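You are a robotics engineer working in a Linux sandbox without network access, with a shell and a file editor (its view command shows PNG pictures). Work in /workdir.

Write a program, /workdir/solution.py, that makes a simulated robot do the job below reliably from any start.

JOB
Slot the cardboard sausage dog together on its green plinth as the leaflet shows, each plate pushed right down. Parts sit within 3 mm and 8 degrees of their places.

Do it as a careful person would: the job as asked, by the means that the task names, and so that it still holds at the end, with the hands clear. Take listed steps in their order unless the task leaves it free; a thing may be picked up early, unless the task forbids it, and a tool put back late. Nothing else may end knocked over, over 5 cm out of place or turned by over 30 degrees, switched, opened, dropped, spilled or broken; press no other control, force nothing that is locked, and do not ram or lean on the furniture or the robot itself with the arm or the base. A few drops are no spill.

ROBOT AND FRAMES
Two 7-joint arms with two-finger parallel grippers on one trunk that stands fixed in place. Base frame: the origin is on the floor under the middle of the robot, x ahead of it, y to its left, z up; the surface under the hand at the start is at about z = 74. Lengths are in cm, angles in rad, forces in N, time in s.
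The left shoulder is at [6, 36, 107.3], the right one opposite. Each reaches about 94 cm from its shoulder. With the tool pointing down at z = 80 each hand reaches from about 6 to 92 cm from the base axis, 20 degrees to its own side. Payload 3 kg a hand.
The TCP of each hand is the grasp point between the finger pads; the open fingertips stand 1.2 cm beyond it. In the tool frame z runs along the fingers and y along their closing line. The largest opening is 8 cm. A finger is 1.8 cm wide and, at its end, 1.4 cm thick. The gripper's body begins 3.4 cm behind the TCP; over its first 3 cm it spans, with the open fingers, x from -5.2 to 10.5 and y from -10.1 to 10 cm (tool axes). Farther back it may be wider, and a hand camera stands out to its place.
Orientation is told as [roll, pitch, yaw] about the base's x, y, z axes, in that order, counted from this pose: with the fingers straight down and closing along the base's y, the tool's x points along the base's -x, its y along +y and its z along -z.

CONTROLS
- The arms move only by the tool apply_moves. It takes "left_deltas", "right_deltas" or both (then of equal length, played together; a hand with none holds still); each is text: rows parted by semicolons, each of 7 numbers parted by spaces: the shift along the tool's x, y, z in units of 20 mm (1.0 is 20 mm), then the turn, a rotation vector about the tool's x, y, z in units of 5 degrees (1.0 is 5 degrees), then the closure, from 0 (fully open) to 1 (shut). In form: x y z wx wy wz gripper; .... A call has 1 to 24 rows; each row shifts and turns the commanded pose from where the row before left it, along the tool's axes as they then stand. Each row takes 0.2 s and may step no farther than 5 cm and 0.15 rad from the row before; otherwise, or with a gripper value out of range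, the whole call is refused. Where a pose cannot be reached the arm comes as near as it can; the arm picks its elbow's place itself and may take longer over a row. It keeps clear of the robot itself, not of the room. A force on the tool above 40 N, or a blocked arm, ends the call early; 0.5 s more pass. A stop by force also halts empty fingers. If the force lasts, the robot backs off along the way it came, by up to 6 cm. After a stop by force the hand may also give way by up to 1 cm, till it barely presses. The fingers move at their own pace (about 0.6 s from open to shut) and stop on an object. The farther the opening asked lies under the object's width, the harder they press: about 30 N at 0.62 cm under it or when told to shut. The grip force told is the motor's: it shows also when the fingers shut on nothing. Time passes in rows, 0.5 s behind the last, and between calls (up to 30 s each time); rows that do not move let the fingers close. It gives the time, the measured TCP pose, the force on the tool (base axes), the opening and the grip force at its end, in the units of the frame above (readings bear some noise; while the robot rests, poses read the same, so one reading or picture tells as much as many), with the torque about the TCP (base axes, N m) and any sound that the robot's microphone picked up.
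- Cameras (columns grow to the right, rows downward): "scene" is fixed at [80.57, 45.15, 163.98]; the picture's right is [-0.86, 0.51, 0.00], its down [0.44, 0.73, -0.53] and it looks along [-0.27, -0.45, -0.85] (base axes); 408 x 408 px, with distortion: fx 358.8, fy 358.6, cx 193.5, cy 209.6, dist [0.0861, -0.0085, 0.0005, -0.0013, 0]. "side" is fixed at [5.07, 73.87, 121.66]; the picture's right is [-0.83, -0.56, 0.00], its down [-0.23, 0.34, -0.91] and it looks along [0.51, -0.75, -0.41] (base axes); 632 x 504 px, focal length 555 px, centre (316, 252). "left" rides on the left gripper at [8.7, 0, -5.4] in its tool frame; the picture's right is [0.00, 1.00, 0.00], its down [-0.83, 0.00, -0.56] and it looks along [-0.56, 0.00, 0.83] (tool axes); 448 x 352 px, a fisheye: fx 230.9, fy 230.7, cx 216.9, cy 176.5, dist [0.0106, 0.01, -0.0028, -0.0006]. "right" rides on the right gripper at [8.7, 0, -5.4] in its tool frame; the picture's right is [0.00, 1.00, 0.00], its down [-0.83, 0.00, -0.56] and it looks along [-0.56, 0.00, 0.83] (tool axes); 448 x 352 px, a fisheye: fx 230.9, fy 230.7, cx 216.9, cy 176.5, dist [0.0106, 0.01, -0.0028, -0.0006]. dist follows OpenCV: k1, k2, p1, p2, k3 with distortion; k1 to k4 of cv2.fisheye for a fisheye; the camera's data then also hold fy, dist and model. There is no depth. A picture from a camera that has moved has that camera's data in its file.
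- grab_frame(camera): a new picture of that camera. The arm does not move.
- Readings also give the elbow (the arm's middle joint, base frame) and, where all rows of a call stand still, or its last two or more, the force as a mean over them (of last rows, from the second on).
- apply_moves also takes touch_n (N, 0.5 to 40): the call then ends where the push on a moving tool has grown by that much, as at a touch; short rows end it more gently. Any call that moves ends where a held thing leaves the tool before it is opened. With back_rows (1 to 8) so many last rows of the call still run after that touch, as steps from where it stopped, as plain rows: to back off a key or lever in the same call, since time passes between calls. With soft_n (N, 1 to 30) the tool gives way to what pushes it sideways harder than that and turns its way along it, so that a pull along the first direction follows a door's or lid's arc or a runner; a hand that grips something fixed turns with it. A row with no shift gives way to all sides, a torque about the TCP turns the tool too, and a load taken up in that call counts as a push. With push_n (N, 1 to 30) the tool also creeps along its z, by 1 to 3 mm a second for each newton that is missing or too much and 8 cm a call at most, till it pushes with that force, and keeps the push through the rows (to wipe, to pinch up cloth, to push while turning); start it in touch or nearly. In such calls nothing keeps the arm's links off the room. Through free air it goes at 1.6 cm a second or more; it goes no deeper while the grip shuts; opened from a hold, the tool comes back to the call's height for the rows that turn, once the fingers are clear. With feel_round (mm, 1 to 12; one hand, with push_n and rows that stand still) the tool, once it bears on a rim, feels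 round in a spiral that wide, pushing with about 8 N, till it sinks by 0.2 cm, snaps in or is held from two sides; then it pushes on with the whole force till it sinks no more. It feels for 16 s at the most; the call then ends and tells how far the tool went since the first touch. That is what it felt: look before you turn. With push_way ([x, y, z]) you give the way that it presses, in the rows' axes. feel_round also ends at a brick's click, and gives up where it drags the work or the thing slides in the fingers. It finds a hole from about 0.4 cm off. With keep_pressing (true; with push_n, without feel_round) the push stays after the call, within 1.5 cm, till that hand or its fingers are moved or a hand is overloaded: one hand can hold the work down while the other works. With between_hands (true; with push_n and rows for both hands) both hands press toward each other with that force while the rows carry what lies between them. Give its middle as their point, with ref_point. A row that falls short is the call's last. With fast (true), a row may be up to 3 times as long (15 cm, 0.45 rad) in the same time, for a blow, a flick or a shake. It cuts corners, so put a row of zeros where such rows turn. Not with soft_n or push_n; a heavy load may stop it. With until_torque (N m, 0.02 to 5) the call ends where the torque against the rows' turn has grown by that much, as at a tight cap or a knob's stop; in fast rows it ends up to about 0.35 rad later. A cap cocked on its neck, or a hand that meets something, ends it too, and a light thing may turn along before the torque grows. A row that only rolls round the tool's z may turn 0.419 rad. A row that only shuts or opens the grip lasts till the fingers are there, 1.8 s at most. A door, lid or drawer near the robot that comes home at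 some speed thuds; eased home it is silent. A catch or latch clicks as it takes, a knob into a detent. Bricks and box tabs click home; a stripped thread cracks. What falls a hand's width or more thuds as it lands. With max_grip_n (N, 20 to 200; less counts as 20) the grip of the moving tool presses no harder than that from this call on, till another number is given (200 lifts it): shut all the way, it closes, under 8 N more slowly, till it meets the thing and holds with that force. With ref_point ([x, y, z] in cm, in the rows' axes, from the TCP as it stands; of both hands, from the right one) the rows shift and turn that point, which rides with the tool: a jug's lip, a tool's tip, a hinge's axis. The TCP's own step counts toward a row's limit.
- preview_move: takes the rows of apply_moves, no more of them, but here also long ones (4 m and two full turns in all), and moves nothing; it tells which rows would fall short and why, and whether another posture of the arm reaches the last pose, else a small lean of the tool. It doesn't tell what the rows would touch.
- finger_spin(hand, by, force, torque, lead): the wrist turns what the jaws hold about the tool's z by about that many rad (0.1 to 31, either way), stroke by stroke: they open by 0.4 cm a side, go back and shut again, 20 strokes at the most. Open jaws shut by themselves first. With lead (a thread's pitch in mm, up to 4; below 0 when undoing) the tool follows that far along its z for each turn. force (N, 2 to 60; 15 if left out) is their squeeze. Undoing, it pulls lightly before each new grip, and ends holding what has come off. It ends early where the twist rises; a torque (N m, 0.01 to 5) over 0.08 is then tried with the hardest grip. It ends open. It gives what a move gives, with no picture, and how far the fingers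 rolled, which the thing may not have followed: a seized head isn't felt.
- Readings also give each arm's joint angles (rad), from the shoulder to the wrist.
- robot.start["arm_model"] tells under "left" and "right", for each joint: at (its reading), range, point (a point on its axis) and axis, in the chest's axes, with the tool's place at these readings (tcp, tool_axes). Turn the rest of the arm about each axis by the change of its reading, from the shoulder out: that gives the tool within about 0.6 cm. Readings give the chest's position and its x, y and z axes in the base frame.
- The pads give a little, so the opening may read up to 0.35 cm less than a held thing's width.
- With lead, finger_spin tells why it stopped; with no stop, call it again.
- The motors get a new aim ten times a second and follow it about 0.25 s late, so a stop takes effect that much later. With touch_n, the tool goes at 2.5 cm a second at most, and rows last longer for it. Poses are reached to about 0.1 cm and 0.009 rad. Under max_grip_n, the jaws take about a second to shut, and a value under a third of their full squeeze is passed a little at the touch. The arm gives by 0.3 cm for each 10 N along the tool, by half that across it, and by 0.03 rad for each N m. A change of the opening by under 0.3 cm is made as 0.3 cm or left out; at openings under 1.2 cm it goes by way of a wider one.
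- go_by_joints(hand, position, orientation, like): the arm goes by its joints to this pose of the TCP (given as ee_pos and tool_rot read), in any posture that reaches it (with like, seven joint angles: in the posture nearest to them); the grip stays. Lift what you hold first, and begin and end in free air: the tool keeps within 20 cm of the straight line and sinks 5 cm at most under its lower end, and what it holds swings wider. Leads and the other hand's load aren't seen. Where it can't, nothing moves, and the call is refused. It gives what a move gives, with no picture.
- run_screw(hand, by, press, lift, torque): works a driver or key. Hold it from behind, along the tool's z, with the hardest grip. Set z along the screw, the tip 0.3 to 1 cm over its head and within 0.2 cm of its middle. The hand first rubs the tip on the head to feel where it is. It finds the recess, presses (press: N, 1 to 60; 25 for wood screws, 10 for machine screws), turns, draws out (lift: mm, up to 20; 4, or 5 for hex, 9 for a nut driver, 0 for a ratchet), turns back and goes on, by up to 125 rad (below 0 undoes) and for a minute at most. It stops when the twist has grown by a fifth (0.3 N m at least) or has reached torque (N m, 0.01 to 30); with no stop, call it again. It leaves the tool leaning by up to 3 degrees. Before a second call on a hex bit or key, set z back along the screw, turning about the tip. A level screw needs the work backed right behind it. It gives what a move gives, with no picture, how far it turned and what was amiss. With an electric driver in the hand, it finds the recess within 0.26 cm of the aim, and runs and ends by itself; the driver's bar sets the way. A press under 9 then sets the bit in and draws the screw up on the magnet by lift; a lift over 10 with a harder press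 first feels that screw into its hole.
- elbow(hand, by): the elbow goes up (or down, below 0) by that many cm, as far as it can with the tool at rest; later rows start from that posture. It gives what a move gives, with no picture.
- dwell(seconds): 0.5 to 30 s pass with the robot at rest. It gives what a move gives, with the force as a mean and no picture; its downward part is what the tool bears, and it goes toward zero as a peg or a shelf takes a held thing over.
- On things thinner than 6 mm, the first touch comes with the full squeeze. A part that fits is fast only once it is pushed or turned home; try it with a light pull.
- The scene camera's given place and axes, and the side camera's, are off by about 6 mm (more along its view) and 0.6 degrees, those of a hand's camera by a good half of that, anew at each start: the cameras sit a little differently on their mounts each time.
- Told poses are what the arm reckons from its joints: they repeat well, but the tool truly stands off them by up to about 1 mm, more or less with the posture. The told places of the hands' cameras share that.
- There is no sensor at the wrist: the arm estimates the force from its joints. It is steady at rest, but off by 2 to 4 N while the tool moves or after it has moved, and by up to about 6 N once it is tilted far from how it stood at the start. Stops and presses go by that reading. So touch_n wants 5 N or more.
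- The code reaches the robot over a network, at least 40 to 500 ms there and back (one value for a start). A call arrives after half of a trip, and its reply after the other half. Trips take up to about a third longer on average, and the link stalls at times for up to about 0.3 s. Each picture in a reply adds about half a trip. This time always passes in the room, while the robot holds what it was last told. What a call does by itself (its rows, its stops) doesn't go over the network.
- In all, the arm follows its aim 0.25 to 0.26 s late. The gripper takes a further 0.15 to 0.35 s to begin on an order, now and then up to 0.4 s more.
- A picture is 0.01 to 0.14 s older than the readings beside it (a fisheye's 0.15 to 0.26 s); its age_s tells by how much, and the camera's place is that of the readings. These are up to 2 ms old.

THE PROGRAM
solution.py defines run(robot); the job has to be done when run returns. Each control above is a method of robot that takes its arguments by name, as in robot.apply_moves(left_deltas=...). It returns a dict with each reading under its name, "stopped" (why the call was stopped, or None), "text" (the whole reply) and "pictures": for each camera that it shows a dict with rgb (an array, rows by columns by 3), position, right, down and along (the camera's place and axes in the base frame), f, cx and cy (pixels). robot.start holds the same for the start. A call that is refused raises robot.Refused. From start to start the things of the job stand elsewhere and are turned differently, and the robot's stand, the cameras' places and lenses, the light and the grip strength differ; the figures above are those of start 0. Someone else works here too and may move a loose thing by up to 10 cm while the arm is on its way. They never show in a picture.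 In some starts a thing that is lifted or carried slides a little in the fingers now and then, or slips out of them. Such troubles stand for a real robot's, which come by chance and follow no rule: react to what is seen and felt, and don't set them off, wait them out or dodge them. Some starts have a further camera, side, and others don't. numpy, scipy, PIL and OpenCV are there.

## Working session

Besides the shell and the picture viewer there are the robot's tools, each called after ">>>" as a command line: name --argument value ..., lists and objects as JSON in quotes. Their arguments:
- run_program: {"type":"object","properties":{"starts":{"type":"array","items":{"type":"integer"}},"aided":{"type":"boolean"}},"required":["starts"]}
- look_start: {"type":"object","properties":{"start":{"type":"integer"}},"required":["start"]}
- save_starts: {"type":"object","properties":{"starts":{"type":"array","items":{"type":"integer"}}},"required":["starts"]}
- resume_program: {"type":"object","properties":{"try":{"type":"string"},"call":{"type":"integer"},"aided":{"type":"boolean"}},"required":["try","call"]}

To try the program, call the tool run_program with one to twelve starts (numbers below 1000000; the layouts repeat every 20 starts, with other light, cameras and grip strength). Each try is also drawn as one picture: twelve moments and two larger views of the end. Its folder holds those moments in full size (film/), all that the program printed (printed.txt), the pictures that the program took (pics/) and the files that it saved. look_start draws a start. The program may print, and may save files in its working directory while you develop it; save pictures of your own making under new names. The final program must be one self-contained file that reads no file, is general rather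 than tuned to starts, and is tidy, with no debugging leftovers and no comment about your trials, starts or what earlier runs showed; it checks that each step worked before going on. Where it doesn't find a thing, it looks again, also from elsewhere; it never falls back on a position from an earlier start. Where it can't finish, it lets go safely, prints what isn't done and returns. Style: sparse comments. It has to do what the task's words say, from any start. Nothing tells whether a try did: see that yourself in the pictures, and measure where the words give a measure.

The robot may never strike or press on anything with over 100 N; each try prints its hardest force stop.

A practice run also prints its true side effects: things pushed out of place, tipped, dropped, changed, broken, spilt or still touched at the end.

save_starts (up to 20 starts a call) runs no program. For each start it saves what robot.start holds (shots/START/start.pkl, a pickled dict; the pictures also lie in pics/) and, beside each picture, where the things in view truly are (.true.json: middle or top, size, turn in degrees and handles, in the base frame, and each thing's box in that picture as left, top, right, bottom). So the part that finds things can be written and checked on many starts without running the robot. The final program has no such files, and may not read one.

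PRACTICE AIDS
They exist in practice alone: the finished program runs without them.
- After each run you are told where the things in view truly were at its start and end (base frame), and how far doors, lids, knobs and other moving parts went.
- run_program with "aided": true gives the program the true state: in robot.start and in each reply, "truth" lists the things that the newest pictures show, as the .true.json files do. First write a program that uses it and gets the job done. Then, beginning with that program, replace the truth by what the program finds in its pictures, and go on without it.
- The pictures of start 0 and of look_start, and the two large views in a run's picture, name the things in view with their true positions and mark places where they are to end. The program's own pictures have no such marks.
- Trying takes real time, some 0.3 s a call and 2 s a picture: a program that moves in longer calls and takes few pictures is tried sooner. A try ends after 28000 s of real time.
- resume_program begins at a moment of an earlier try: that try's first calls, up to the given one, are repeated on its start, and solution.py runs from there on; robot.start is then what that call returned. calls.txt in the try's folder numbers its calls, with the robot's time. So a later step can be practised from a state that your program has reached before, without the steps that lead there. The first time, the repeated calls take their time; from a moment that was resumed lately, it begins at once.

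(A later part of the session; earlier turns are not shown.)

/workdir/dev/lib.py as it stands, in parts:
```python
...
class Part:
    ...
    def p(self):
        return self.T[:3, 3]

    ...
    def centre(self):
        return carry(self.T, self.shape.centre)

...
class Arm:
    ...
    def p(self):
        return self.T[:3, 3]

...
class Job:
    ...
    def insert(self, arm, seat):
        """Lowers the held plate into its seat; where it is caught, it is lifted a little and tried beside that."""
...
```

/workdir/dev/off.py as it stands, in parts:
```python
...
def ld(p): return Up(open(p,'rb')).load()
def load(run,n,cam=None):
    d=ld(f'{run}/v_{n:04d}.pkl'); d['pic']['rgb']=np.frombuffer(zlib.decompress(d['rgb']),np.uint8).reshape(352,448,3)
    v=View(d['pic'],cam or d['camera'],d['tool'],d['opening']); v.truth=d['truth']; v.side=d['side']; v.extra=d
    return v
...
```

```bash
cd /workdir && sed -n 330,777p src/e_job.py
```

```text
        for shape, count in self.missing.items():
            for _ in range(count):
                part = find_stray(views, shape, self.floor, self.plates)
                if not part:
                    break
                note('found', shape.name, part.centre, part.T[:3, 1], part.T[:3, 2])  # DBG
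                truth(None, part)  # DBG
                seat = next((s for s in SEATS if s.shape is shape and s not in self.dog and self.sits(part, s)), None)
                if seat:
                    part.T, self.dog[seat] = self.target(seat), part
                else:
                    self.waiting.append(part)

    def look_again(self, place):
        """Looks at a place where something went wrong, and all over if that leaves a plate missing."""
        if place is not None:
            views = self.views_round(self.nearest(place), place)
            for board in (self.plinth, self.holder):
                if board and self.absent(views, board):
                    found = find_board(views, board.shape, board.p[2], ()) or self.locate(board.shape)
                    self.relocate(board, flat((*found.p[:2], board.p[2]), yaw_of(found.T)))
            self.review(views, place)
        for arm, (ahead, out) in product(self.arms, ((0, 8), (-14, 10), (0, 28), (-14, 28))):
            if self.missing:
                spot = self.plinth.p + (ahead, arm.sign * out, 0)
                self.review(self.views_round(arm, spot), spot)

    def sits(self, part, seat):
        if not self.host(seat):
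            return False
        error = inv(self.target(seat)) @ part.T
        if part.shape is not BODY and error[0, 0] < 0:
            error = error @ FLIP
        shifts = carry(error, part.shape.hull) - part.shape.hull
        return np.linalg.norm(shifts, axis=1).max() < 0.6 and abs(shifts[:, 1].mean()) < 0.3

    def check(self, views, seat):
        """Tells whether the views show a plate in its seat."""
        part = self.dog[seat]
        copy, others = Part(part.shape, self.target(seat)), [p for p in self.plates if p is not part]
        seen = fit(views, [copy], (0.15, 0.3, 0.15, 0.03, 0.05, 0.03), others, (4, 2, 1.5), copy.T @ pose((0, 3, 0)))
        error = inv(self.target(seat)) @ copy.T  # DBG
        note('  check', part.shape.name, seen, carry(error, (0, 3, 0)) - (0, 3, 0), turn_of(error) * 57.3)  # DBG
        return seen > 0.45 and self.sits(copy, seat)

    def views_of(self, arm, tool):
        """Two views, one from either side, of what lies under a tool pose."""
        ahead = max(heading(tool) + np.pi / 2, heading(tool) - np.pi / 2, key=lambda a: np.cos(a + 0.4 * arm.sign))
        p = carry(flat((*tool[:2, 3], self.floor + 11.7), ahead), (-3, 0, 0))
        return [self.view_from(arm, arm.within_reach(tool_down(p, ahead + arm.sign * yaw))) for yaw in (0.6, -0.6)]

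    # ------------------------------------------------------------ handling

    def draw_out(self, arm, part):
        """Lifts a plate; rocking it keeps it from wedging in a groove and lifting the rack."""
        self.waiting.remove(part)
        arm.load, part.sunk = part, 0
        start, swing = arm.aim, 0.005 if part.shape is BODY else 0.018
        arm.go(*(raised(turned(start, swing * (-1) ** k), 0.18 * k) for k in range(7) for _ in range(3)),
               raised(start, 1.5), raised(start, 2.2), raised(start, 3))

    def take(self, arm, part):
        """Takes a plate that stands upright."""
        shape = part.shape
        self.make_way(arm, part.p)
        grip = grip_of(shape)
        if shape is not BODY and np.cos(heading(part.T @ grip) + 0.9 * arm.sign) < 0:
            part.T = part.T @ FLIP
        arm.closure = 0.75
        views = self.views_of(arm, part.T @ grip)
        before = part.T  # DBG
        seen = fit(views, [part], (0.3, 0.1, 0.3, 0.015, 0.04, 0.003), self.plates, frame=part.T @ pose((0, 0.5, 0)))
        note('take', arm.side, shape.name, round(seen, 2), (inv(before) @ part.T)[:3, 3], turn_of(inv(before) @ part.T) * 57.3)  # DBG
        truth(arm, part)  # DBG
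        if seen < 0.55:
            self.waiting.remove(part)
            raise Trouble(f'the {shape.name} is not where it stood', part.p)
        goal = levelled(part.T) @ grip
        arm.go(raised(goal, arm.aim[2, 3] - goal[2, 3]))
        arm.go(raised(goal, 3), goal, stride=1.5)
        arm.settle(goal)
        arm.shut_on(part, 0.25, 0.6, max_grip_n=200)
        part.held = inv(grip)
        part.held[[0, 2], 3] = (inv(arm.T) @ levelled(part.T))[[0, 2], 3]
        self.draw_out(arm, part)

    def sink(self, arm, seat, target, start):
        """Lowers the held plate from a height above its seat; gives the height at which it ends."""
        held = arm.load.held
        first, *rest = (target @ T @ inv(held) for T in seat.way_in(start))
        if arm.move(first, stride=0.5, touch_n=8):
            arm.settle(first, held[:3, 3])
            gap(arm, self.host(seat), seat)  # DBG
            arm.move(*rest, stride=0.4, touch_n=7)
        note('    sink', round((arm.T @ held - target)[2, 3], 2), 'of', seat.release, seat.stops, arm.force)  # DBG
        return (arm.T @ held - target)[2, 3]

    def insert(self, arm, seat):
        """Lowers the held plate into its seat; where it is caught, it is lifted a little and tried beside that."""
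        part, entry = arm.load, seat.stops[2]
        self.travel(arm, raised(self.target(seat) @ inv(part.held), entry + 3), rest=1)
        if seat in OVERHANGING:
            self.steady()
        if not self.measure(arm.look(), seat, part):
            raise Trouble(f'the {seat.host.name} is not where it stood', self.target(seat)[:3, 3])
        target = levelled(self.target(seat))
        height = self.sink(arm, seat, target, entry + 0.3)
        tries = seat.offsets(height)
        while height > seat.free and tries:
            trial = target @ pose(tries.pop(0))
            arm.go(raised(arm.aim, arm.p[2] - arm.aim[2, 3] + 0.4), stride=0.5)
            reached = self.sink(arm, seat, trial, height + 0.4)
            if reached < height - 0.4:
                target, height, tries = trial, reached, seat.offsets(reached)
        if height > seat.free:
            arm.go(raised(arm.aim, max(entry + 2 - height, 1)), stride=0.5)
            raise Trouble(f'the {part.shape.name} does not go into its slot')

    def let_go(self, arm, T, resting=True):
        part = arm.load
        if resting:
            arm.go(raised(arm.aim, arm.p[2] - arm.aim[2, 3]))
        arm.set_opening(0.95)
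        part.T, part.stray = T, False
        arm.go(arm.aim @ pose(-(HOLDS[part.shape][1] + 0.8) * UP), stride=0.7)
        return part

    def press(self, arm, top):
        """Bears down with the shut fingers where they should meet a plate; gives how far above that they stay."""
        arm.closure = 1
        arm.go(raised(top, 1.2), rest=2)
        arm.move(*(raised(top, z) for z in (0.5, 0.2, -0.1, -0.4)), stride=0.5, touch_n=12)
        note('  press', round(arm.p[2] - top[2, 3], 2), arm.force)  # DBG
        return arm.p[2] - top[2, 3]

    def push_down(self, arm, seat):
        """Pushes a plate right down; tells whether it ends at the height of its seat."""
        height = self.press(arm, top_of(self.dog[seat], seat.aside))
        arm.go(raised(arm.aim, 2), stride=1)
        truth(arm, self.dog[seat], '  final')  # DBG
        return abs(height) < 0.25

    def steady(self):
        """The right hand bears on the last rib, so that work on the overhanging head does not tip the dog."""
        if self.steadied:
            return
        if not self.left.load:
            self.park(self.left)
        top = turned(top_of(self.dog[LAST_RIB]), 0.87)
        self.right.closure = 1
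        self.travel(self.right, raised(top, 3.5))
        self.steadied = True
        if abs(self.press(self.right, top @ pose((0, 0, TIP), (0, -0.38, 0)) @ pose((-0.9, 0, -TIP)))) > 0.35:
            raise Trouble('the dog is not where it stood', self.plinth.p)

    def gap_to_racks(self, T):
        """How far the dog on a plinth at T stays from the middle of any plate that has to be taken beside it."""
        spine = carry(T, grid(np.linspace(-21.7, 15.4, 40), [0]))
        gaps = [9]
        for part in self.waiting:
            if part.shape not in (LEG, BODY):
                Q = carry(inv(part.T), spine)
                gaps += list(Q[abs(Q[:, 2]) < 11.5, 0] * np.sign(carry(inv(part.T), T[:3, 3])[0]))
        return min(gaps)

    def make_room(self, arm, seat):
        """Slides the plinth by the leg in it, by little, if the dog would stand in the way of the hands."""
        def cost(T, shift, yaw):
            strain = max(a.stretch(T @ s.place @ grip_of(s.shape)) for a, s in zip(self.arms, SEATS))
            return 20 * max(5.7 - self.gap_to_racks(T), 0) + 20 * max(strain - 67, 0) + abs(shift) + 20 * abs(yaw)

        before = self.plinth.T
        if self.room_made or self.gap_to_racks(before) > 5.4:
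            return
        self.room_made = True
        options = [(turned(shifted(before, (0, shift, 0)), yaw), shift, yaw)
                   for shift, yaw in product(np.arange(-4.25, 4.3, 0.25), np.radians(np.arange(-24, 25, 4)))]
        best, shift, yaw = min(options, key=lambda option: cost(*option))
        note('room', round(self.gap_to_racks(before), 2), shift, np.degrees(yaw), round(self.gap_to_racks(best), 2))  # DBG
        start = raised(arm.aim, arm.p[2] - arm.aim[2, 3] + 0.15)
        end = best @ inv(before) @ start
        self.plinth.T = best
        arm.go(start, *(turned(shifted(start, k * (end - start)[:3, 3]), k * yaw) for k in np.linspace(0.1, 1, 10)),
               stride=0.6)
        arm.go(*(raised(turned(end, 0.018 * (-1) ** k), 0.2 * k) for k in range(5) for _ in range(3)),
               raised(end, 1.5), raised(end, 3))
        self.insert(arm, seat)

    # ------------------------------------------------------------ plates that have slid or fallen

    def touch_down(self, arm, T):
        """Lowers the held plate onto a flat top, and learns from that how far it hangs down."""
        part = arm.load
        goal = T @ inv(part.held)
        self.travel(arm, raised(goal, 3.2))
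        if arm.move(raised(goal, -1.5), stride=0.4, touch_n=6):
            raise Trouble(f'the {part.shape.name} met nothing to stand on', T[:3, 3])
        note('  touch', arm.p[2] - goal[2, 3])  # DBG
        part.held = part.held @ pose((0, goal[2, 3] - arm.p[2] + 0.07, 0))

    def shelve(self, arm):
        """Stands the held plate where either hand can take it afresh: a leg on the plinth, the rest in the holder."""
        part = arm.load
        self.make_way(arm)
        if part.shape is not BODY and part.held[0, 0] < 0:
            part.held = part.held @ FLIP
        yaw = 0 if arm is self.right or part.shape is BODY else np.pi
        if part.shape is LEG:
            T = levelled(self.plinth.T @ upright((0, 0, 0), -np.pi / 2))
            self.touch_down(arm, T)
        else:
            def room(seat):
                T = self.target(seat)
                strain = max(a.stretch(T @ grip_of(seat.shape)) for a in self.arms)
                near = min(np.linalg.norm((p.hull - T[:3, 3])[:, :2], axis=1).min() for p in self.plates)
                return min(near, 12) - max(strain - 64, 0)

            self.holder = self.holder or self.locate(HOLDER)
            seat = max((Seat(part.shape, HOLDER, upright((x, 0, -1.15), yaw), (1.15,) * 3)
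                        for x in ((0,) if part.shape is BODY else (-4, 0, 4))), key=room)
            if part.stray:
                self.touch_down(arm, self.target(seat) @ pose((0, 1.15, 0.9)))
            self.insert(arm, seat)
            T, part.sunk = self.target(seat), 1.3
        self.waiting.append(self.let_go(arm, T))

    def best_grip(self, arm, part):
        points = self.obstacles(but=part)
        points = points[np.linalg.norm((points - part.centre)[:, :2], axis=1) < 25]
        options = []
        for merit, kind, tool, opening in grips_on(part):
            room = clearance(tool, opening, points[points[:, 2] > tool[2, 3] - TIP + 0.25])
            if room > 0.05 and arm.stretch(tool) < Arm.REACH:
                ease = -0.05 * abs(wrap(heading(tool) + arm.sign * 0.5))
                options.append((merit + ease + min(room, 0.6), kind, tool, opening))
        return max(options, key=lambda option: option[0], default=None)

    def pick_up(self, arm, part):
        """Takes a stray plate as it lies; gives the kind of grip."""
        self.make_way(arm)
        arm.closure = 1
        seen = fit_stray(self.views_of(arm, self.best_grip(arm, part)[2]), part, self.plates, (5, 3, 2))
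        note('pick up', arm.side, part.shape.name, seen, part.centre, part.T[:3, 1], part.T[:3, 2])  # DBG
        truth(None, part)  # DBG
        option = self.best_grip(arm, part)
        if seen < 0.45 or not option:
            self.waiting.remove(part)
            raise Trouble(f'the {part.shape.name} is not where it lay', part.centre)
        _, kind, tool, opening = option
        note('  grip', kind, tool[:3, 3], heading(tool), opening, option[0])  # DBG
        arm.closure = 1 - opening / 8
        self.travel(arm, raised(tool, part.hull[:, 2].max() - tool[2, 3] + TIP + 1), rest=2)
        arm.settle(arm.aim)
        if not arm.move(raised(tool, 0 if kind == 'faces' else -0.25), stride=0.3, touch_n=6):
            arm.go(raised(arm.aim, 0.06))
        note('  down', arm.p[2] - tool[2, 3], arm.stop)  # DBG
        if kind == 'faces':
            arm.shut_on(part, 0.25, 0.6, max_grip_n=200)
            low, centre = part.hull[:, 2].min(), part.centre
            lean = np.cross(part.T[:3, 2], arm.T[:3, 1] * np.sign(part.T[:3, 2] @ arm.T[:3, 1]))
            part.T = about(centre, lean * np.arcsin(np.linalg.norm(lean)) / (np.linalg.norm(lean) + 1e-9)) @ part.T
            part.T = shifted(part.T, arm.T[:3, 1] * ((arm.p - centre) @ arm.T[:3, 1]) + (low - part.hull[:, 2].min()) * UP)
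        else:
            arm.shut_on(part, opening - 3, opening - 0.3, max_grip_n=20)
        note('  shut', arm.opening)  # DBG
        part.held = inv(arm.T) @ part.T
        self.draw_out(arm, part)
        return kind

    def lay_flat(self, arm):
        """Lays the held plate down where there is room to take it by its sides."""
        part, points, options = arm.load, self.obstacles(), []
        self.make_way(arm)
        spots = grid(np.arange(self.rows[0] - 2, self.rows[1], 1.5), self.middle + np.arange(-36, 37, 1.5))
        free = np.array([np.linalg.norm((points - p)[:, :2], axis=1).min() for p in spots])
        for side in (1, -1):
            tool = tool_down((0, 0, 0), 0)
            normal = side * (tool @ part.held)[:3, 2]
            if normal[2] < -0.1:
                continue
            axis = np.cross(normal, UP) + 1e-6
            axis, slope = axis / np.linalg.norm(axis), np.arccos(min(normal[2], 1))
            tilt = 0 if slope < 0.9 else 0.6
            tool = pose(turn=tilt * axis) @ tool
            hull = carry(tool @ part.held, part.shape.hull)
            pivot = hull[hull[:, 2].argmin()]
            lying = about(pivot, (slope - tilt) * axis) @ tool @ part.held
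            origin = carry(lying, part.shape.centre)
            while clearance(tool, 8, grid(range(-12, 13), range(-12, 13), origin[2] - 0.6)) < 0.15:
                origin[2] -= 0.2
            for spot, yaw in product(spots[np.argsort(-free)[:20]], np.arange(12) * np.pi / 6):
                W = flat(spot + (self.floor + 0.7) * UP, yaw) @ pose(-origin)
                pinch = tool_down(spot + (self.floor + TIP) * UP, yaw_of(W @ lying @ pose(turn=np.pi / 2 * UP)))
                room = min(clearance(W @ tool, 8, points), clearance(pinch, 8, points), 2)
                room += 0.3 * min(np.linalg.norm((points - spot)[:, :2], axis=1).min(), 7)
                strain = max(max(arm.stretch(T) for T in (W @ tool, pinch)) - 64, 0)
                options.append((room - strain - 0.2 * abs(wrap(yaw + arm.sign * 0.8)), W @ tool, spot))
        _, goal, spot = max(options, key=lambda option: option[0])
        note('lay flat', spot, _)  # DBG
        self.travel(arm, raised(tool_down(goal[:3, 3], heading(goal)), 8))
        arm.go(raised(goal, 5))
        arm.move(goal, stride=0.5, touch_n=6)
        arm.set_opening(min(arm.opening + 3, 8))
        arm.go(arm.aim @ pose(-3 * UP), stride=0.7)
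        arm.go(raised(tool_down(arm.p, heading(goal)), 5))
        self.look_again(spot + self.floor * UP)

    def hand_over(self, giver):
        """Turns a plate that is held by its sides upright, and takes it by its faces with the other hand."""
        taker, part = self.other(giver), giver.load
        self.make_way(giver)
        way = np.array([0.17, -giver.sign * 0.985, 0])
        lying = tool_down((0, 0, 0), 0) @ part.held
        down = flat((0, 0, 0), np.arctan2(way[1], way[0]) - np.arctan2(lying[1, 1], lying[0, 1])) @ tool_down((0, 0, 0), 0)
        level = pose(turn=np.pi / 2 * np.cross(way, UP)) @ down
        spot = np.array([46, self.middle, self.floor + 23]) - carry(level @ part.held, part.shape.centre) * (1, 1, 0)
        self.travel(giver, shifted(down, spot))
        try:
            giver.go(shifted(level, spot), rest=1)
            part.T = levelled(giver.T @ part.held)
            if part.shape is not BODY and part.T[0, 0] > 0:
                part.T = part.T @ FLIP
            grip = grip_of(part.shape, HOLDS[BODY] if part.shape is BODY else (0, 0.37 * part.shape.height))
            goal = shifted(part.T @ grip, -0.08 * way)
            taker.closure = 0.7
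            taker.go(raised(taker.aim, goal[2, 3] + 5 - taker.p[2]), raised(goal, 5))
            taker.go(goal, stride=0.6, touch_n=10)
            taker.settle(goal)
            taker.shut_on(part, 0.25, 0.6, max_grip_n=200)
            note('  handed', taker.opening, giver.opening, taker.force, giver.force)  # DBG
            giver.set_opening(min(giver.opening + 1.6, 8))
            taker.load, part.held = part, inv(grip)
            giver.go(giver.aim @ pose(-3 * UP), stride=1)
        finally:
            aside = tool_down((50, self.middle + taker.sign * 30, taker.p[2] + 3), 0)
            taker.go(raised(taker.aim, 3), aside)
            giver.go(shifted(down, spot))

    def put_right(self, arm):
        """Gets a plate that is held in some other way than it should be out of the hand."""
        part = arm.load
        part.stray = True
        upright_in_fingers = arm.opening < 0.7 and part.held[2, 1] < -0.93
        (self.shelve if upright_in_fingers else self.lay_flat)(arm)

    def rescue(self, part):
        """Brings a stray plate one step nearer to standing ready; tells whether a hand could get at it."""
        near = self.nearest(part.centre)
        arm = next((a for a in (near, self.other(near)) if self.best_grip(a, part)), None)
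        if arm:
            if self.pick_up(arm, part) == 'sides':
                self.hand_over(arm)
                arm = self.other(arm)
            self.put_right(arm)
        return bool(arm)

    # ------------------------------------------------------------ building

    def fetch(self, seat):
        """Gives the arm that holds a plate for the seat."""
        for _ in range(4):
            if not any(self.rescue(p) for p in list(self.waiting) if p.stray and p.shape is seat.shape):
                break
        if seat in self.dog:
            return None
        goal = raised(self.target(seat) @ grip_of(seat.shape), 4)
        able = [self.left] if seat in OVERHANGING or seat is SPINE else self.arms
        able = [arm for arm in able if arm.stretch(goal) < Arm.REACH]
        parts = [p for p in self.waiting if p.shape is seat.shape and not p.stray]
        if not able or not parts:
            raise Trouble(f'no {seat.shape.name} is to be had' if able else 'the dog is out of reach')
        near = min(able, key=lambda a: a.stretch(goal))
        part = max(parts, key=lambda p: (not self.side_of(p.p), near.sign * p.p[1]))
        arm = self.side_of(part.p) or near
        if arm not in able:
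            self.take(arm, part)
            self.shelve(arm)
            arm = near
        if seat in OVERHANGING and self.side_of(part.p):
            self.steady()
        self.take(arm, part)
        return arm

    def fill(self, seat):
        arm = self.fetch(seat)
        if not arm:
            return
        self.insert(arm, seat)
        if not self.dog:
            self.make_room(arm, seat)
        part = self.dog[seat] = self.let_go(arm, self.target(seat), resting=not seat.release)
        if not (seat.release and self.push_down(arm, seat)):
            self.make_way(arm)
            if not self.check(self.views_of(arm, part.T @ grip_of(part.shape)), seat):
                del self.dog[seat]
                raise Trouble(f'the {part.shape.name} does not sit in its slot', part.p)

    def inspect(self):
        body, arm = self.dog[SPINE], self.left
        self.make_way(arm)
        arm.closure = 0
        spots = [tool_down(carry(body.T, (x, 13, 2)), yaw_of(body.T) + np.pi / 2 + yaw)
                 for x, yaw in ((-17, -0.9), (-12, 0.8), (-3, -0.8), (3, 0.8))]
        views = [self.view_from(arm, arm.within_reach(T)) for T in spots]
        copy = Part(BODY, body.T)
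        if fit(views, [copy], (0.2, 0.1, 0.2, 0.02, 0.02, 0.005), [p for p in self.plates if p is not body]) < 0.45:
            raise Trouble('the dog is not where it stood', self.plinth.p)
        self.relocate(body, copy.T)
        for seat in SEATS[:2:-1]:
            if not self.check(views, seat):
                top = top_of(self.dog[seat], seat.aside)
                arm = self.left if seat in OVERHANGING else self.nearest(top[:3, 3])
                self.make_way(arm)
                if seat in OVERHANGING:
                    self.steady()
                arm.closure = 1
                self.travel(arm, raised(top, 4))
                if not self.push_down(arm, seat):
                    raise Trouble(f'the {seat.shape.name} does not sit in its slot', self.dog.pop(seat).p)

    def recover(self, trouble):
        self.unsteady()
        if trouble.place is not None or self.missing:
            self.look_again(trouble.place)
        for arm in self.arms:
            if arm.load:
                self.put_right(arm)

    def build(self):
        """Tells whether the dog is complete."""
        trouble = None
        for _ in range(ATTEMPTS):
            try:
                if not self.grooves:
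                    self.survey()
                    checkpoint(self)  # DBG
                elif trouble:
                    self.recover(trouble)
                while seat := next((s for s in SEATS if s not in self.dog), None):
                    self.fill(seat)
                    checkpoint(self)  # DBG
                self.inspect()
                return True
            except Trouble as setback:
                print(setback)
                trouble = setback
                setback_seen(self, trouble)  # DBG
        return False
```

```bash
cd /workdir && cat dev/harness.py dev/t_full.py dev/*.sh dev/off.py dev/tr.py dev/f1.py; cat /tmp/setup.py
```

```text
import pickle,time,base64,zlib,copyreg,io,traceback
np.set_printoptions(precision=2,suppress=True,linewidth=200)
SHAPES={s.name:s for s in (*KIT,PLINTH,HOLDER)}
class Proxy:
    def __init__(s,r,n=0): s.r=r; s.n=n; s.start=r.start; s.Refused=r.Refused; s.truth={}; s.t=0
    def __getattr__(s,k):
        f=getattr(s.r,k)
        def g(**kw):
            s.n+=1; out=f(**kw); s.t=out.get('t',s.t)
            if out.get('truth'): s.truth=out['truth']
            if out.get('sound'): print('   SOUND',s.n,out['sound'],file=LOG,flush=True)
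            return out
        return g
PX=None; VIEWS=[]; LOG=None
def note(*a): print(f'[{PX.n} {PX.t:.0f}s]',*[round(x,2) if isinstance(x,float) else x for x in a],file=LOG,flush=True)
class Pk(pickle.Pickler):
    def persistent_id(s,o):
        if isinstance(o,(Plate,Board)): return o.name
        if isinstance(o,Proxy): return 'robot'
        if isinstance(o,Seat) and o in SEATS: return f'seat{SEATS.index(o)}'
        return None
    def reducer_override(s,o):
        if type(o).__name__ in('Job','Arm','Camera','Part','View'): return (Obj,(type(o).__name__,),o.__dict__)
        return NotImplemented
def Obj(n): return object.__new__(globals()[n])
class Up(pickle.Unpickler):
    def persistent_load(s,n): return PX if n=='robot' else SEATS[int(n[4:])] if n[:4]=='seat' else SHAPES[n]
    def find_class(s,m,n): return Obj if n=='Obj' else super().find_class(m,n)
def dump(o,name):
    import sys,types
    m=sys.modules.setdefault(Obj.__module__,types.ModuleType(Obj.__module__)); m.Obj=Obj
    with open(name,'wb') as f: Pk(f).dump(o)
def checkpoint(J): dump((J,PX.n),f'ck_{PX.n:04d}.pkl'); note('checkpoint',len(J.dog))
def restore(robot,blob):
    global PX,LOG
    LOG=open('log.txt','w'); PX=Proxy(robot); J,PX.n=Up(io.BytesIO(base64.b64decode(blob))).load()
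    for a in J.arms: a.read(robot.start)
    return J
def begin(robot):
    global PX,LOG
    if 'BLOB' in globals(): return restore(robot,BLOB)
    LOG=open('log.txt','w'); PX=Proxy(robot); return Job(PX)
_look=Arm.look
def look(arm):
    v=_look(arm)
    dump(dict(pic={**v.picture,'rgb':None},rgb=zlib.compress(np.asarray(v.picture['rgb'],np.uint8).tobytes()),tool=v.tool,opening=v.opening,side=arm.side,truth=PX.truth,camera=v.camera),f'v_{PX.n:04d}.pkl')
    return v
Arm.look=look
def true_of(part,T=None):
    sh=part.shape
    if not PX.truth or sh is HOLDER: return None,None
    mid=(0,0,-.7) if sh is PLINTH else (*((sh.outline.min(0)+sh.outline.max(0))/2),0)
    c=carry(part.T if T is None else T,mid); ts=[t for t in PX.truth if sh.name in t['name']]
    if not ts: return None,None
    t=min(ts,key=lambda t:np.linalg.norm(t['centre']-c))
    return t,t['centre']-c
def truth(arm,part,label='  true-est'):
    t,d=true_of(part)
    if t: note(label,part.shape.name,d,'dyaw',round((t['yaw']-np.degrees(yaw_of(part.T))+90)%180-90,1),'tilt',t['tilt'])
def gap(arm,host,seat):
    t,d=true_of(arm.load,arm.T@arm.load.held); th,dh=true_of(host)
    if t and th: note('    held true-est',d,'tilt',t['tilt'],'minus host',d-dh)
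def setback_seen(J,t):
    note('SETBACK',str(t)[:110],t.place); checkpoint(J)
    if CH['n']>=CH['max'] and 'chaos' not in str(t): CH['extra']+=1
    if CH['extra']>CH['most']: raise Enough('stuck')
class Enough(Exception): pass
CH=dict(p={},n=0,max=0,armed=None,rng=None,extra=0,most=99)
_take=Job.take; _move=Arm.move; _shelve=Job.shelve
def take(J,arm,part):
    if CH['max']:
        if CH['n']>=CH['max'] and CH.get('stop'): raise Enough('all recovered')
        if CH['n']<CH['max'] and CH['rng'].random()<CH['p'].get(part.shape,CH['p'][None]): CH['armed']=(part,int(CH['rng'].integers(0,12)))
    _take(J,arm,part)
    if CH['armed']: CH['live']=True
def move(arm,*goals,stride=4.0,rest=0,**o):
    if CH.get('live') and arm.load and goals and 'touch_n' not in o:
        path=arm.steps(goals,stride); k=int(CH['rng'].integers(0,len(path))); CH['armed']=None; CH['live']=False; CH['n']+=1
        part=arm.load; rows=[]
        path=(path+[path[-1]]*3)[:k+3]
        for i,T in enumerate(path):
            d=inv(arm.aim)@T; arm.aim=T
            rows.append(' '.join(f'{v:.5f}' for v in (*d[:3, 3] / 2, *np.degrees(turn_of(d)) / 5, 1 if i<k else 0.8)))
        for i in range(-(-len(rows)%24),len(rows),24): arm.read(arm.robot.apply_moves(**{arm.side+'_deltas':'; '.join(rows[max(i,0):i+24])}))
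        arm.aim=arm.T; arm.load=None; arm.closure=0.8
        raise Trouble(f'chaos: dropped {part.shape.name} at row {k}',path[-2][:3,3])
    return _move(arm,*goals,stride=stride,rest=rest,**o)
Job.take=take; Arm.move=move

def run(robot):
    J=begin(robot)
    if 'SETUP' in globals():
        CH['rng']=np.random.default_rng(int(abs(np.sum(robot.start['left_joint angles']))*1e4)+SEED); CH.update(SETUP)
    import builtins; g=globals(); g['print']=lambda *a,**k: None
    try:
        if 'BLOB' in g: J.recover(Trouble('resumed',g.get('PLACE')))
        r='DONE' if J.build() else 'GAVE UP'
    except Exception as e:
        r=repr(e)[:150]; note('EXC',repr(e),traceback.format_exc()[-900:]); checkpoint(J)
    builtins.print(r,len(J.dog),PX.n,round(PX.t),'drops',CH['n'])
    for t in PX.truth: note(t)
#!/bin/bash
# lg.sh run [tail n]
cut -c1-${3:-150} runs/$1/log.txt | grep -v "checkpoint\|'name'" | sed 's/array//g; s/stopped in row.*/STOP/' | tail -n ${2:-30}
#!/bin/bash
cd /workdir; cat src/*.py > dev/lib.py; cat src/*.py "$@" > solution.py; python3 -c "import solution"
#!/bin/bash
# mkr.sh checkpoint.pkl testfile
cd /workdir; echo "BLOB='$(base64 -w0 $1)'" > /tmp/blob.py; dev/mk.sh dev/harness.py /tmp/blob.py $2
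#!/bin/bash
for d in runs/$1_*; do echo -n "${d##*_}: "; grep -h "sink\|room\|press\|parts\|SOUND\|BAD" $d/log.txt | sed -E 's/^\[[^]]*\] *//; s/ \(.*//; s/ \[.*//; s/ plate//; s/press /p/; s/sink /s/; s/ of /\//' | tr '\n' ' ' | cut -c1-${2:-520}; echo; done
import json,sys,glob,os,pickle
sys.path.insert(0,'/workdir/dev')
from lib import *
from PIL import Image
np.set_printoptions(precision=3,suppress=True,linewidth=200)
import zlib,lib,time
lib.note=print
SHAPES={s.name:s for s in (*KIT,PLINTH,HOLDER)}
def Obj(n): return object.__new__(getattr(lib,n))
class Up(pickle.Unpickler):
    def persistent_load(s,n): return None if n=='robot' else {} if n=='reply' else SEATS[int(n[4:])] if n[:4]=='seat' else SHAPES[n]
    def find_class(s,m,n): return Obj if n=='Obj' else super().find_class(m,n)
def ld(p): return Up(open(p,'rb')).load()
def load(run,n,cam=None):
    d=ld(f'{run}/v_{n:04d}.pkl'); d['pic']['rgb']=np.frombuffer(zlib.decompress(d['rgb']),np.uint8).reshape(352,448,3)
    v=View(d['pic'],cam or d['camera'],d['tool'],d['opening']); v.truth=d['truth']; v.side=d['side']; v.extra=d
    return v
def overlay(v,parts,others=(),S=4,box=None,extra=None,margin=15,reach=2):
    im=cv2.resize(np.clip(v.rgb*1.4,0,255).astype(np.uint8),None,fx=S,fy=S,interpolation=cv2.INTER_CUBIC); al=[]
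    for p in parts:
        P,uv,n=v.outline(p,others); al.append(uv)
        for q in uv: cv2.circle(im,tuple(((q+.5)*S-.5).round().astype(int).tolist()),1,(255,255,255),-1)
        m=v.match(p,others,reach)
        for q in m[1]: cv2.circle(im,tuple(((q+.5)*S-.5).round().astype(int).tolist()),1,(255,0,255),-1)
    if extra is not None:
        al.append(extra)
        for q in extra: cv2.circle(im,tuple(((q+.5)*S-.5).round().astype(int).tolist()),1,(0,255,255),-1)
    if box is None:
        a=np.vstack(al); box=(*np.maximum(a.min(0)-margin,0).astype(int),*(a.max(0)+margin).astype(int))
    return im[box[1]*S:box[3]*S,box[0]*S:box[2]*S]
def sheet(ims,path='/tmp/a.png',width=1500):
    x=y=h=0; pos=[]
    for m in ims:
        if x and x+m.shape[1]>width: x=0;y+=h+4;h=0
        pos.append((x,y)); x+=m.shape[1]+4; h=max(h,m.shape[0])
    W=np.zeros((y+h,max(p[0]+m.shape[1] for p,m in zip(pos,ims)),3),np.uint8)
    for (x,y),m in zip(pos,ims): W[y:y+m.shape[0],x:x+m.shape[1]]=m
    Image.fromarray(W).save(path)
import sys; sys.path.insert(0,'/workdir/dev')
from off import *
run,lo,hi=sys.argv[1],int(sys.argv[2]),int(sys.argv[3]); names=sys.argv[4:]
for f in sorted(glob.glob(f'runs/{run}/v_*.pkl')):
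    n=int(f[-8:-4])
    if lo<=n<=hi:
        d=ld(f); print(n,d['side'][0],' | '.join(f"{t['name'][:4]} {t['centre']} {t['yaw']:.0f} t{t['tilt']}" for t in d['truth'] if any(k in t['name'] for k in names)))
import sys; sys.path.insert(0,'/workdir/dev')
from off import *
run='runs/018_start5'
J,n=ld(run+'/ck_0337.pkl')
for e in (0.05,0.15,0.5):
    lib.EDGE=e
    vs=[load(run,int(f[-8:-4])) for f in sorted(glob.glob(run+'/v_033*.pkl'))]
    t=time.time(); p=find_stray(vs,MUZZLE,J.floor,J.plates); print(time.time()-t, p and (p.centre,p.T[:3,1],p.T[:3,2]))
SEED=1; SETUP=dict(p={None:0.8,LEG:0.3,BODY:0.0},max=3,stop=True,most=3)
```

```bash
cd /workdir && for k in 2 6 8; do echo "=== $k"; dev/lg.sh 020_start$k 400 170 | grep -v "cand\|fits\|measure\|sink\|held true\|true-est\|press\|final" | tail -n 32; done
```

```text
=== 2
=== 6
=== 8
```

```bash
cd /workdir && ls runs | tail -n 30; ls runs/02*_start2 | head -20
```

```text
016_start1
016_start4
016_start6
016_start9
017_start0
018_start0
018_start10
018_start12
018_start13
018_start14
018_start15
018_start16
018_start17
018_start18
018_start19
018_start5
018_start6
019_start0
020_start1
020_start10
020_start11
020_start13
020_start15
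020_start2
020_start3
020_start4
020_start6
020_start7
020_start8
020_start9
calls.txt
ck_0034.pkl
ck_0061.pkl
ck_0071.pkl
ck_0095.pkl
ck_0096.pkl
ck_0097.pkl
ck_0098.pkl
ck_0099.pkl
ck_0100.pkl
ck_0101.pkl
ck_0102.pkl
ck_0103.pkl
ck_0104.pkl
ck_0105.pkl
ck_0106.pkl
ck_0107.pkl
film
film.png
log.txt
```

```bash
cd /workdir && for k in 2 6 8; do echo "=== $k"; wc -l runs/020_start$k/log.txt; dev/lg.sh 020_start$k 400 170 | grep -v "cand\|fits\|measure\|sink\|held true\|true-est\|press\|final" | tail -n 32; done; head -c 1500 runs/020_start2/log.txt; cat runs/020_start2/printed.txt | head
```

```text
=== 2
0 runs/020_start2/log.txt
=== 6
0 runs/020_start6/log.txt
=== 8
0 runs/020_start8/log.txt
GAVE UP 1 107 218 drops 1
```

```bash
cd /workdir && wc -l runs/020_*/log.txt; ls -la runs/020_start2 | head -40; df -h . ; cat runs/020_start2/calls.txt | tail -n 30 | cut -c1-220
```

```text
0 runs/020_start1/log.txt
0 runs/020_start10/log.txt
0 runs/020_start11/log.txt
0 runs/020_start13/log.txt
0 runs/020_start15/log.txt
0 runs/020_start2/log.txt
0 runs/020_start3/log.txt
0 runs/020_start4/log.txt
0 runs/020_start6/log.txt
0 runs/020_start7/log.txt
0 runs/020_start8/log.txt
0 runs/020_start9/log.txt
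0 total
total 10044
drwxr-xr-x  4 agent agent    4096 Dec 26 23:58 .
drwxr-xr-x 64 agent agent    4096 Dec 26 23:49 ..
-rw-r--r--  1 agent agent    2369 Jan  1  1970 calls.txt
-rw-r--r--  1 agent agent    7962 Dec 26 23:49 ck_0034.pkl
-rw-r--r--  1 agent agent    8246 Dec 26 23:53 ck_0061.pkl
-rw-r--r--  1 agent agent    8005 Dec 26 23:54 ck_0071.pkl
-rw-r--r--  1 agent agent    8412 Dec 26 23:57 ck_0095.pkl
-rw-r--r--  1 agent agent    8412 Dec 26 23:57 ck_0096.pkl
-rw-r--r--  1 agent agent    8412 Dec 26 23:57 ck_0097.pkl
-rw-r--r--  1 agent agent    8412 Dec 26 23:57 ck_0098.pkl
-rw-r--r--  1 agent agent    8412 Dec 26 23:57 ck_0099.pkl
-rw-r--r--  1 agent agent    8412 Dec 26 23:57 ck_0100.pkl
-rw-r--r--  1 agent agent    8412 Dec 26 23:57 ck_0101.pkl
-rw-r--r--  1 agent agent    8412 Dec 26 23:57 ck_0102.pkl
-rw-r--r--  1 agent agent    8412 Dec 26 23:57 ck_0103.pkl
-rw-r--r--  1 agent agent    8412 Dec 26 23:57 ck_0104.pkl
-rw-r--r--  1 agent agent    8412 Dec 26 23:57 ck_0105.pkl
-rw-r--r--  1 agent agent    8412 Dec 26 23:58 ck_0106.pkl
-rw-r--r--  1 agent agent    8412 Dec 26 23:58 ck_0107.pkl
drwxr-xr-x  2 agent agent    4096 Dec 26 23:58 film
-rw-r--r--  1 agent agent 1268154 Jan  1  1970 film.png
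-rw-r--r--  1 agent agent       0 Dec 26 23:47 log.txt
drwxr-xr-x  2 agent agent    4096 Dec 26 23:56 pics
-rw-r--r--  1 agent agent      26 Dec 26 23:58 printed.txt
-rw-r--r--  1 agent agent   78613 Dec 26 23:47 solution.py
-rw-r--r--  1 agent agent  302880 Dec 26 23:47 v_0002.pkl
-rw-r--r--  1 agent agent  298414 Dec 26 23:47 v_0004.pkl
-rw-r--r--  1 agent agent  298603 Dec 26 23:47 v_0006.pkl
-rw-r--r--  1 agent agent  292927 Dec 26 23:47 v_0008.pkl
-rw-r--r--  1 agent agent  301027 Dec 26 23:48 v_0010.pkl
-rw-r--r--  1 agent agent  302724 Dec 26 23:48 v_0012.pkl
-rw-r--r--  1 agent agent  295709 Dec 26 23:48 v_0014.pkl
-rw-r--r--  1 agent agent  296199 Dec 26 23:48 v_0016.pkl
-rw-r--r--  1 agent agent  269408 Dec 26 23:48 v_0018.pkl
-rw-r--r--  1 agent agent  302831 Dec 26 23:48 v_0021.pkl
-rw-r--r--  1 agent agent  296432 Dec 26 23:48 v_0023.pkl
-rw-r--r--  1 agent agent  300977 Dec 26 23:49 v_0025.pkl
-rw-r--r--  1 agent agent  282905 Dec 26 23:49 v_0027.pkl
-rw-r--r--  1 agent agent  276224 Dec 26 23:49 v_0029.pkl
Filesystem      Size  Used Avail Use% Mounted on
/dev/vda        252G  2.9G   79G   4% /
78 147.3 s grab_frame
79 153.1 s apply_moves
80 154.9 s apply_moves
81 155.2 s grab_frame
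82 165.8 s apply_moves
83 167.8 s apply_moves
84 168.1 s grab_frame
85 171.1 s apply_moves
86 171.4 s grab_frame
87 174.5 s apply_moves
88 175.4 s apply_moves
89 176.4 s apply_moves
90 177.4 s apply_moves
91 178.4 s apply_moves
92 181.0 s apply_moves
93 182.4 s apply_moves
94 188.0 s apply_moves
95 192.5 s apply_moves
96 194.8 s apply_moves
97 196.8 s apply_moves
98 199.0 s apply_moves
99 201.1 s apply_moves
100 203.2 s apply_moves
101 205.2 s apply_moves
102 207.3 s apply_moves
103 209.4 s apply_moves
104 211.5 s apply_moves
105 213.6 s apply_moves
106 215.7 s apply_moves
107 217.8 s apply_moves
```

```bash
cd /workdir && sed -i "s/^def note(\*a): print(/import builtins\ndef note(*a): builtins.print(/; s/if out.get('sound'): print(/if out.get('sound'): builtins.print(/" dev/harness.py && grep -n "builtins" dev/harness.py && cat > dev/ck.py <<'E'
import sys; sys.path.insert(0,'/workdir/dev')
from off import *
run=sys.argv[1]
for f in sorted(glob.glob(f'runs/{run}/ck_*.pkl')):
    J,n=ld(f)
    print(n,'dog',len(J.dog),'wait',len(J.waiting),'missing',[s.name for s in J.missing],'|',*[f"{p.shape.name} {p.centre.round(1)} up{p.T[:3,1].round(2)} n{p.T[:3,2].round(2)}" for p in J.waiting if p.stray],'|',*[f"{a.side} {a.p.round(1)} o{a.opening:.1f} {a.load and a.load.shape.name} {str(a.stop)[:60]}" for a in J.arms if a.load or a.stop])
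E
for k in 2 6 8; do echo == $k; python3 dev/ck.py 020_start$k | cut -c1-260; done
```

```text
12:            if out.get('sound'): builtins.print('   SOUND',s.n,out['sound'],file=LOG,flush=True)
16:import builtins
17:def note(*a): builtins.print(f'[{PX.n} {PX.t:.0f}s]',*[round(x,2) if isinstance(x,float) else x for x in a],file=LOG,flush=True)
== 2
34 dog 0 wait 16 missing [] | |
61 dog 1 wait 15 missing [] | |
71 dog 1 wait 14 missing ['leg plate'] | |
95 dog 1 wait 14 missing [] | | right [41.4 23.1 92.8] o0.3 leg plate right hand out of reach, approached as far as the arm can
96 dog 1 wait 14 missing [] | | right [41.4 23.2 93. ] o0.3 leg plate right hand out of reach, approached as far as the arm can
97 dog 1 wait 14 missing [] | | right [41.4 23.2 92.9] o0.3 leg plate right hand out of reach, approached as far as the arm can
98 dog 1 wait 14 missing [] | | right [41.4 23.2 92.9] o0.3 leg plate right hand out of reach, approached as far as the arm can
99 dog 1 wait 14 missing [] | | right [41.4 23.2 92.9] o0.3 leg plate right hand out of reach, approached as far as the arm can
100 dog 1 wait 14 missing [] | | right [41.4 23.2 92.9] o0.3 leg plate right hand out of reach, approached as far as the arm can
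101 dog 1 wait 14 missing [] | | right [41.4 23.2 92.9] o0.3 leg plate right hand out of reach, approached as far as the arm can
102 dog 1 wait 14 missing [] | | right [41.4 23.2 92.9] o0.3 leg plate right hand out of reach, approached as far as the arm can
103 dog 1 wait 14 missing [] | | right [41.4 23.2 92.9] o0.3 leg plate right hand out of reach, approached as far as the arm can
104 dog 1 wait 14 missing [] | | right [41.4 23.2 92.9] o0.3 leg plate right hand out of reach, approached as far as the arm can
105 dog 1 wait 14 missing [] | | right [41.4 23.2 92.9] o0.3 leg plate right hand out of reach, approached as far as the arm can
106 dog 1 wait 14 missing [] | | right [41.4 23.2 92.9] o0.3 leg plate right hand out of reach, approached as far as the arm can
107 dog 1 wait 14 missing [] | | right [41.4 23.2 92.9] o0.3 leg plate right hand out of reach, approached as far as the arm can
== 6
34 dog 0 wait 16 missing [] | |
44 dog 0 wait 15 missing ['leg plate'] | |
68 dog 0 wait 15 missing ['leg plate'] | |
92 dog 0 wait 15 missing ['leg plate'] | |
116 dog 0 wait 15 missing ['leg plate'] | |
140 dog 0 wait 15 missing ['leg plate'] | |
201 dog 1 wait 15 missing [] | leg plate [59.6 29.9 78.7] up[-0.7  -0.28  0.66] n[-0.55 -0.38 -0.74] |
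== 8
34 dog 0 wait 16 missing [] | |
70 dog 1 wait 15 missing [] | |
93 dog 2 wait 14 missing [] | |
116 dog 3 wait 13 missing [] | |
127 dog 3 wait 12 missing ['red rib'] | |
169 dog 3 wait 13 missing [] | red rib [45.8 13.3 74.9] up[-0.54  0.84 -0.  ] n[-0.01 -0.    1.  ] | left [45.6 13.2 79.6] o7.2 None left hand out of reach, approached as far as the arm can
176 dog 3 wait 13 missing [] | red rib [45.8 13.3 74.9] up[-0.55  0.84 -0.  ] n[-0.  0.  1.] | left [45.5 13.2 79.6] o7.2 None left hand out of reach, approached as far as the arm can
183 dog 3 wait 13 missing [] | red rib [45.8 13.3 74.9] up[-0.54  0.84 -0.  ] n[-0.01 -0.    1.  ] | left [45.6 13.1 79.7] o7.2 None left hand out of reach, approached as far as the arm can
190 dog 3 wait 13 missing [] | red rib [45.8 13.3 74.9] up[-0.55  0.84 -0.  ] n[-0. -0.  1.] | left [45.6 13.1 79.4] o7.2 None left hand out of reach, approached as far as the arm can
197 dog 3 wait 13 missing [] | red rib [45.8 13.3 74.9] up[-0.54  0.84 -0.  ] n[-0. -0.  1.] | left [45.5 13.2 79.5] o7.2 None left hand out of reach, approached as far as the arm can
204 dog 3 wait 13 missing [] | red rib [45.8 13.3 74.9] up[-0.54  0.84 -0.  ] n[-0. -0.  1.] | left [45.5 13.  79.6] o7.2 None left hand out of reach, approached as far as the arm can
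211 dog 3 wait 13 missing [] | red rib [45.8 13.3 74.8] up[-0.55  0.84  0.  ] n[-0.   -0.01  1.  ] | left [45.5 13.1 79.6] o7.2 None left hand out of reach, approached as far as the arm can
218 dog 3 wait 13 missing [] | red rib [45.7 13.3 74.9] up[-0.56  0.83  0.01] n[ 0.01 -0.01  1.  ] | left [45.6 13.1 79.6] o7.2 None left hand out of reach, approached as far as the arm can
225 dog 3 wait 13 missing [] | red rib [45.8 13.3 74.9] up[-0.56  0.83  0.01] n[-0.   -0.01  1.  ] | left [45.5 13.2 79.6] o7.2 None left hand out of reach, approached as far as the arm can
232 dog 3 wait 13 missing [] | red rib [45.8 13.3 74.9] up[-0.55  0.84 -0.  ] n[-0. -0.  1.] | left [45.5 13.1 79.6] o7.2 None left hand out of reach, approached as far as the arm can
239 dog 3 wait 13 missing [] | red rib [45.8 13.3 74.9] up[-0.54  0.84 -0.  ] n[-0. -0.  1.] | left [45.6 13.1 79.6] o7.2 None left hand out of reach, approached as far as the arm can
246 dog 3 wait 13 missing [] | red rib [45.8 13.3 74.9] up[-0.54  0.84 -0.01] n[-0.  0.  1.] | left [45.5 13.1 79.5] o7.2 None left hand out of reach, approached as far as the arm can
253 dog 3 wait 13 missing [] | red rib [45.8 13.3 74.8] up[-0.54  0.84 -0.01] n[-0.01  0.01  1.  ] | left [45.5 13.2 79.6] o7.2 None left hand out of reach, approached as far as the arm can
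```

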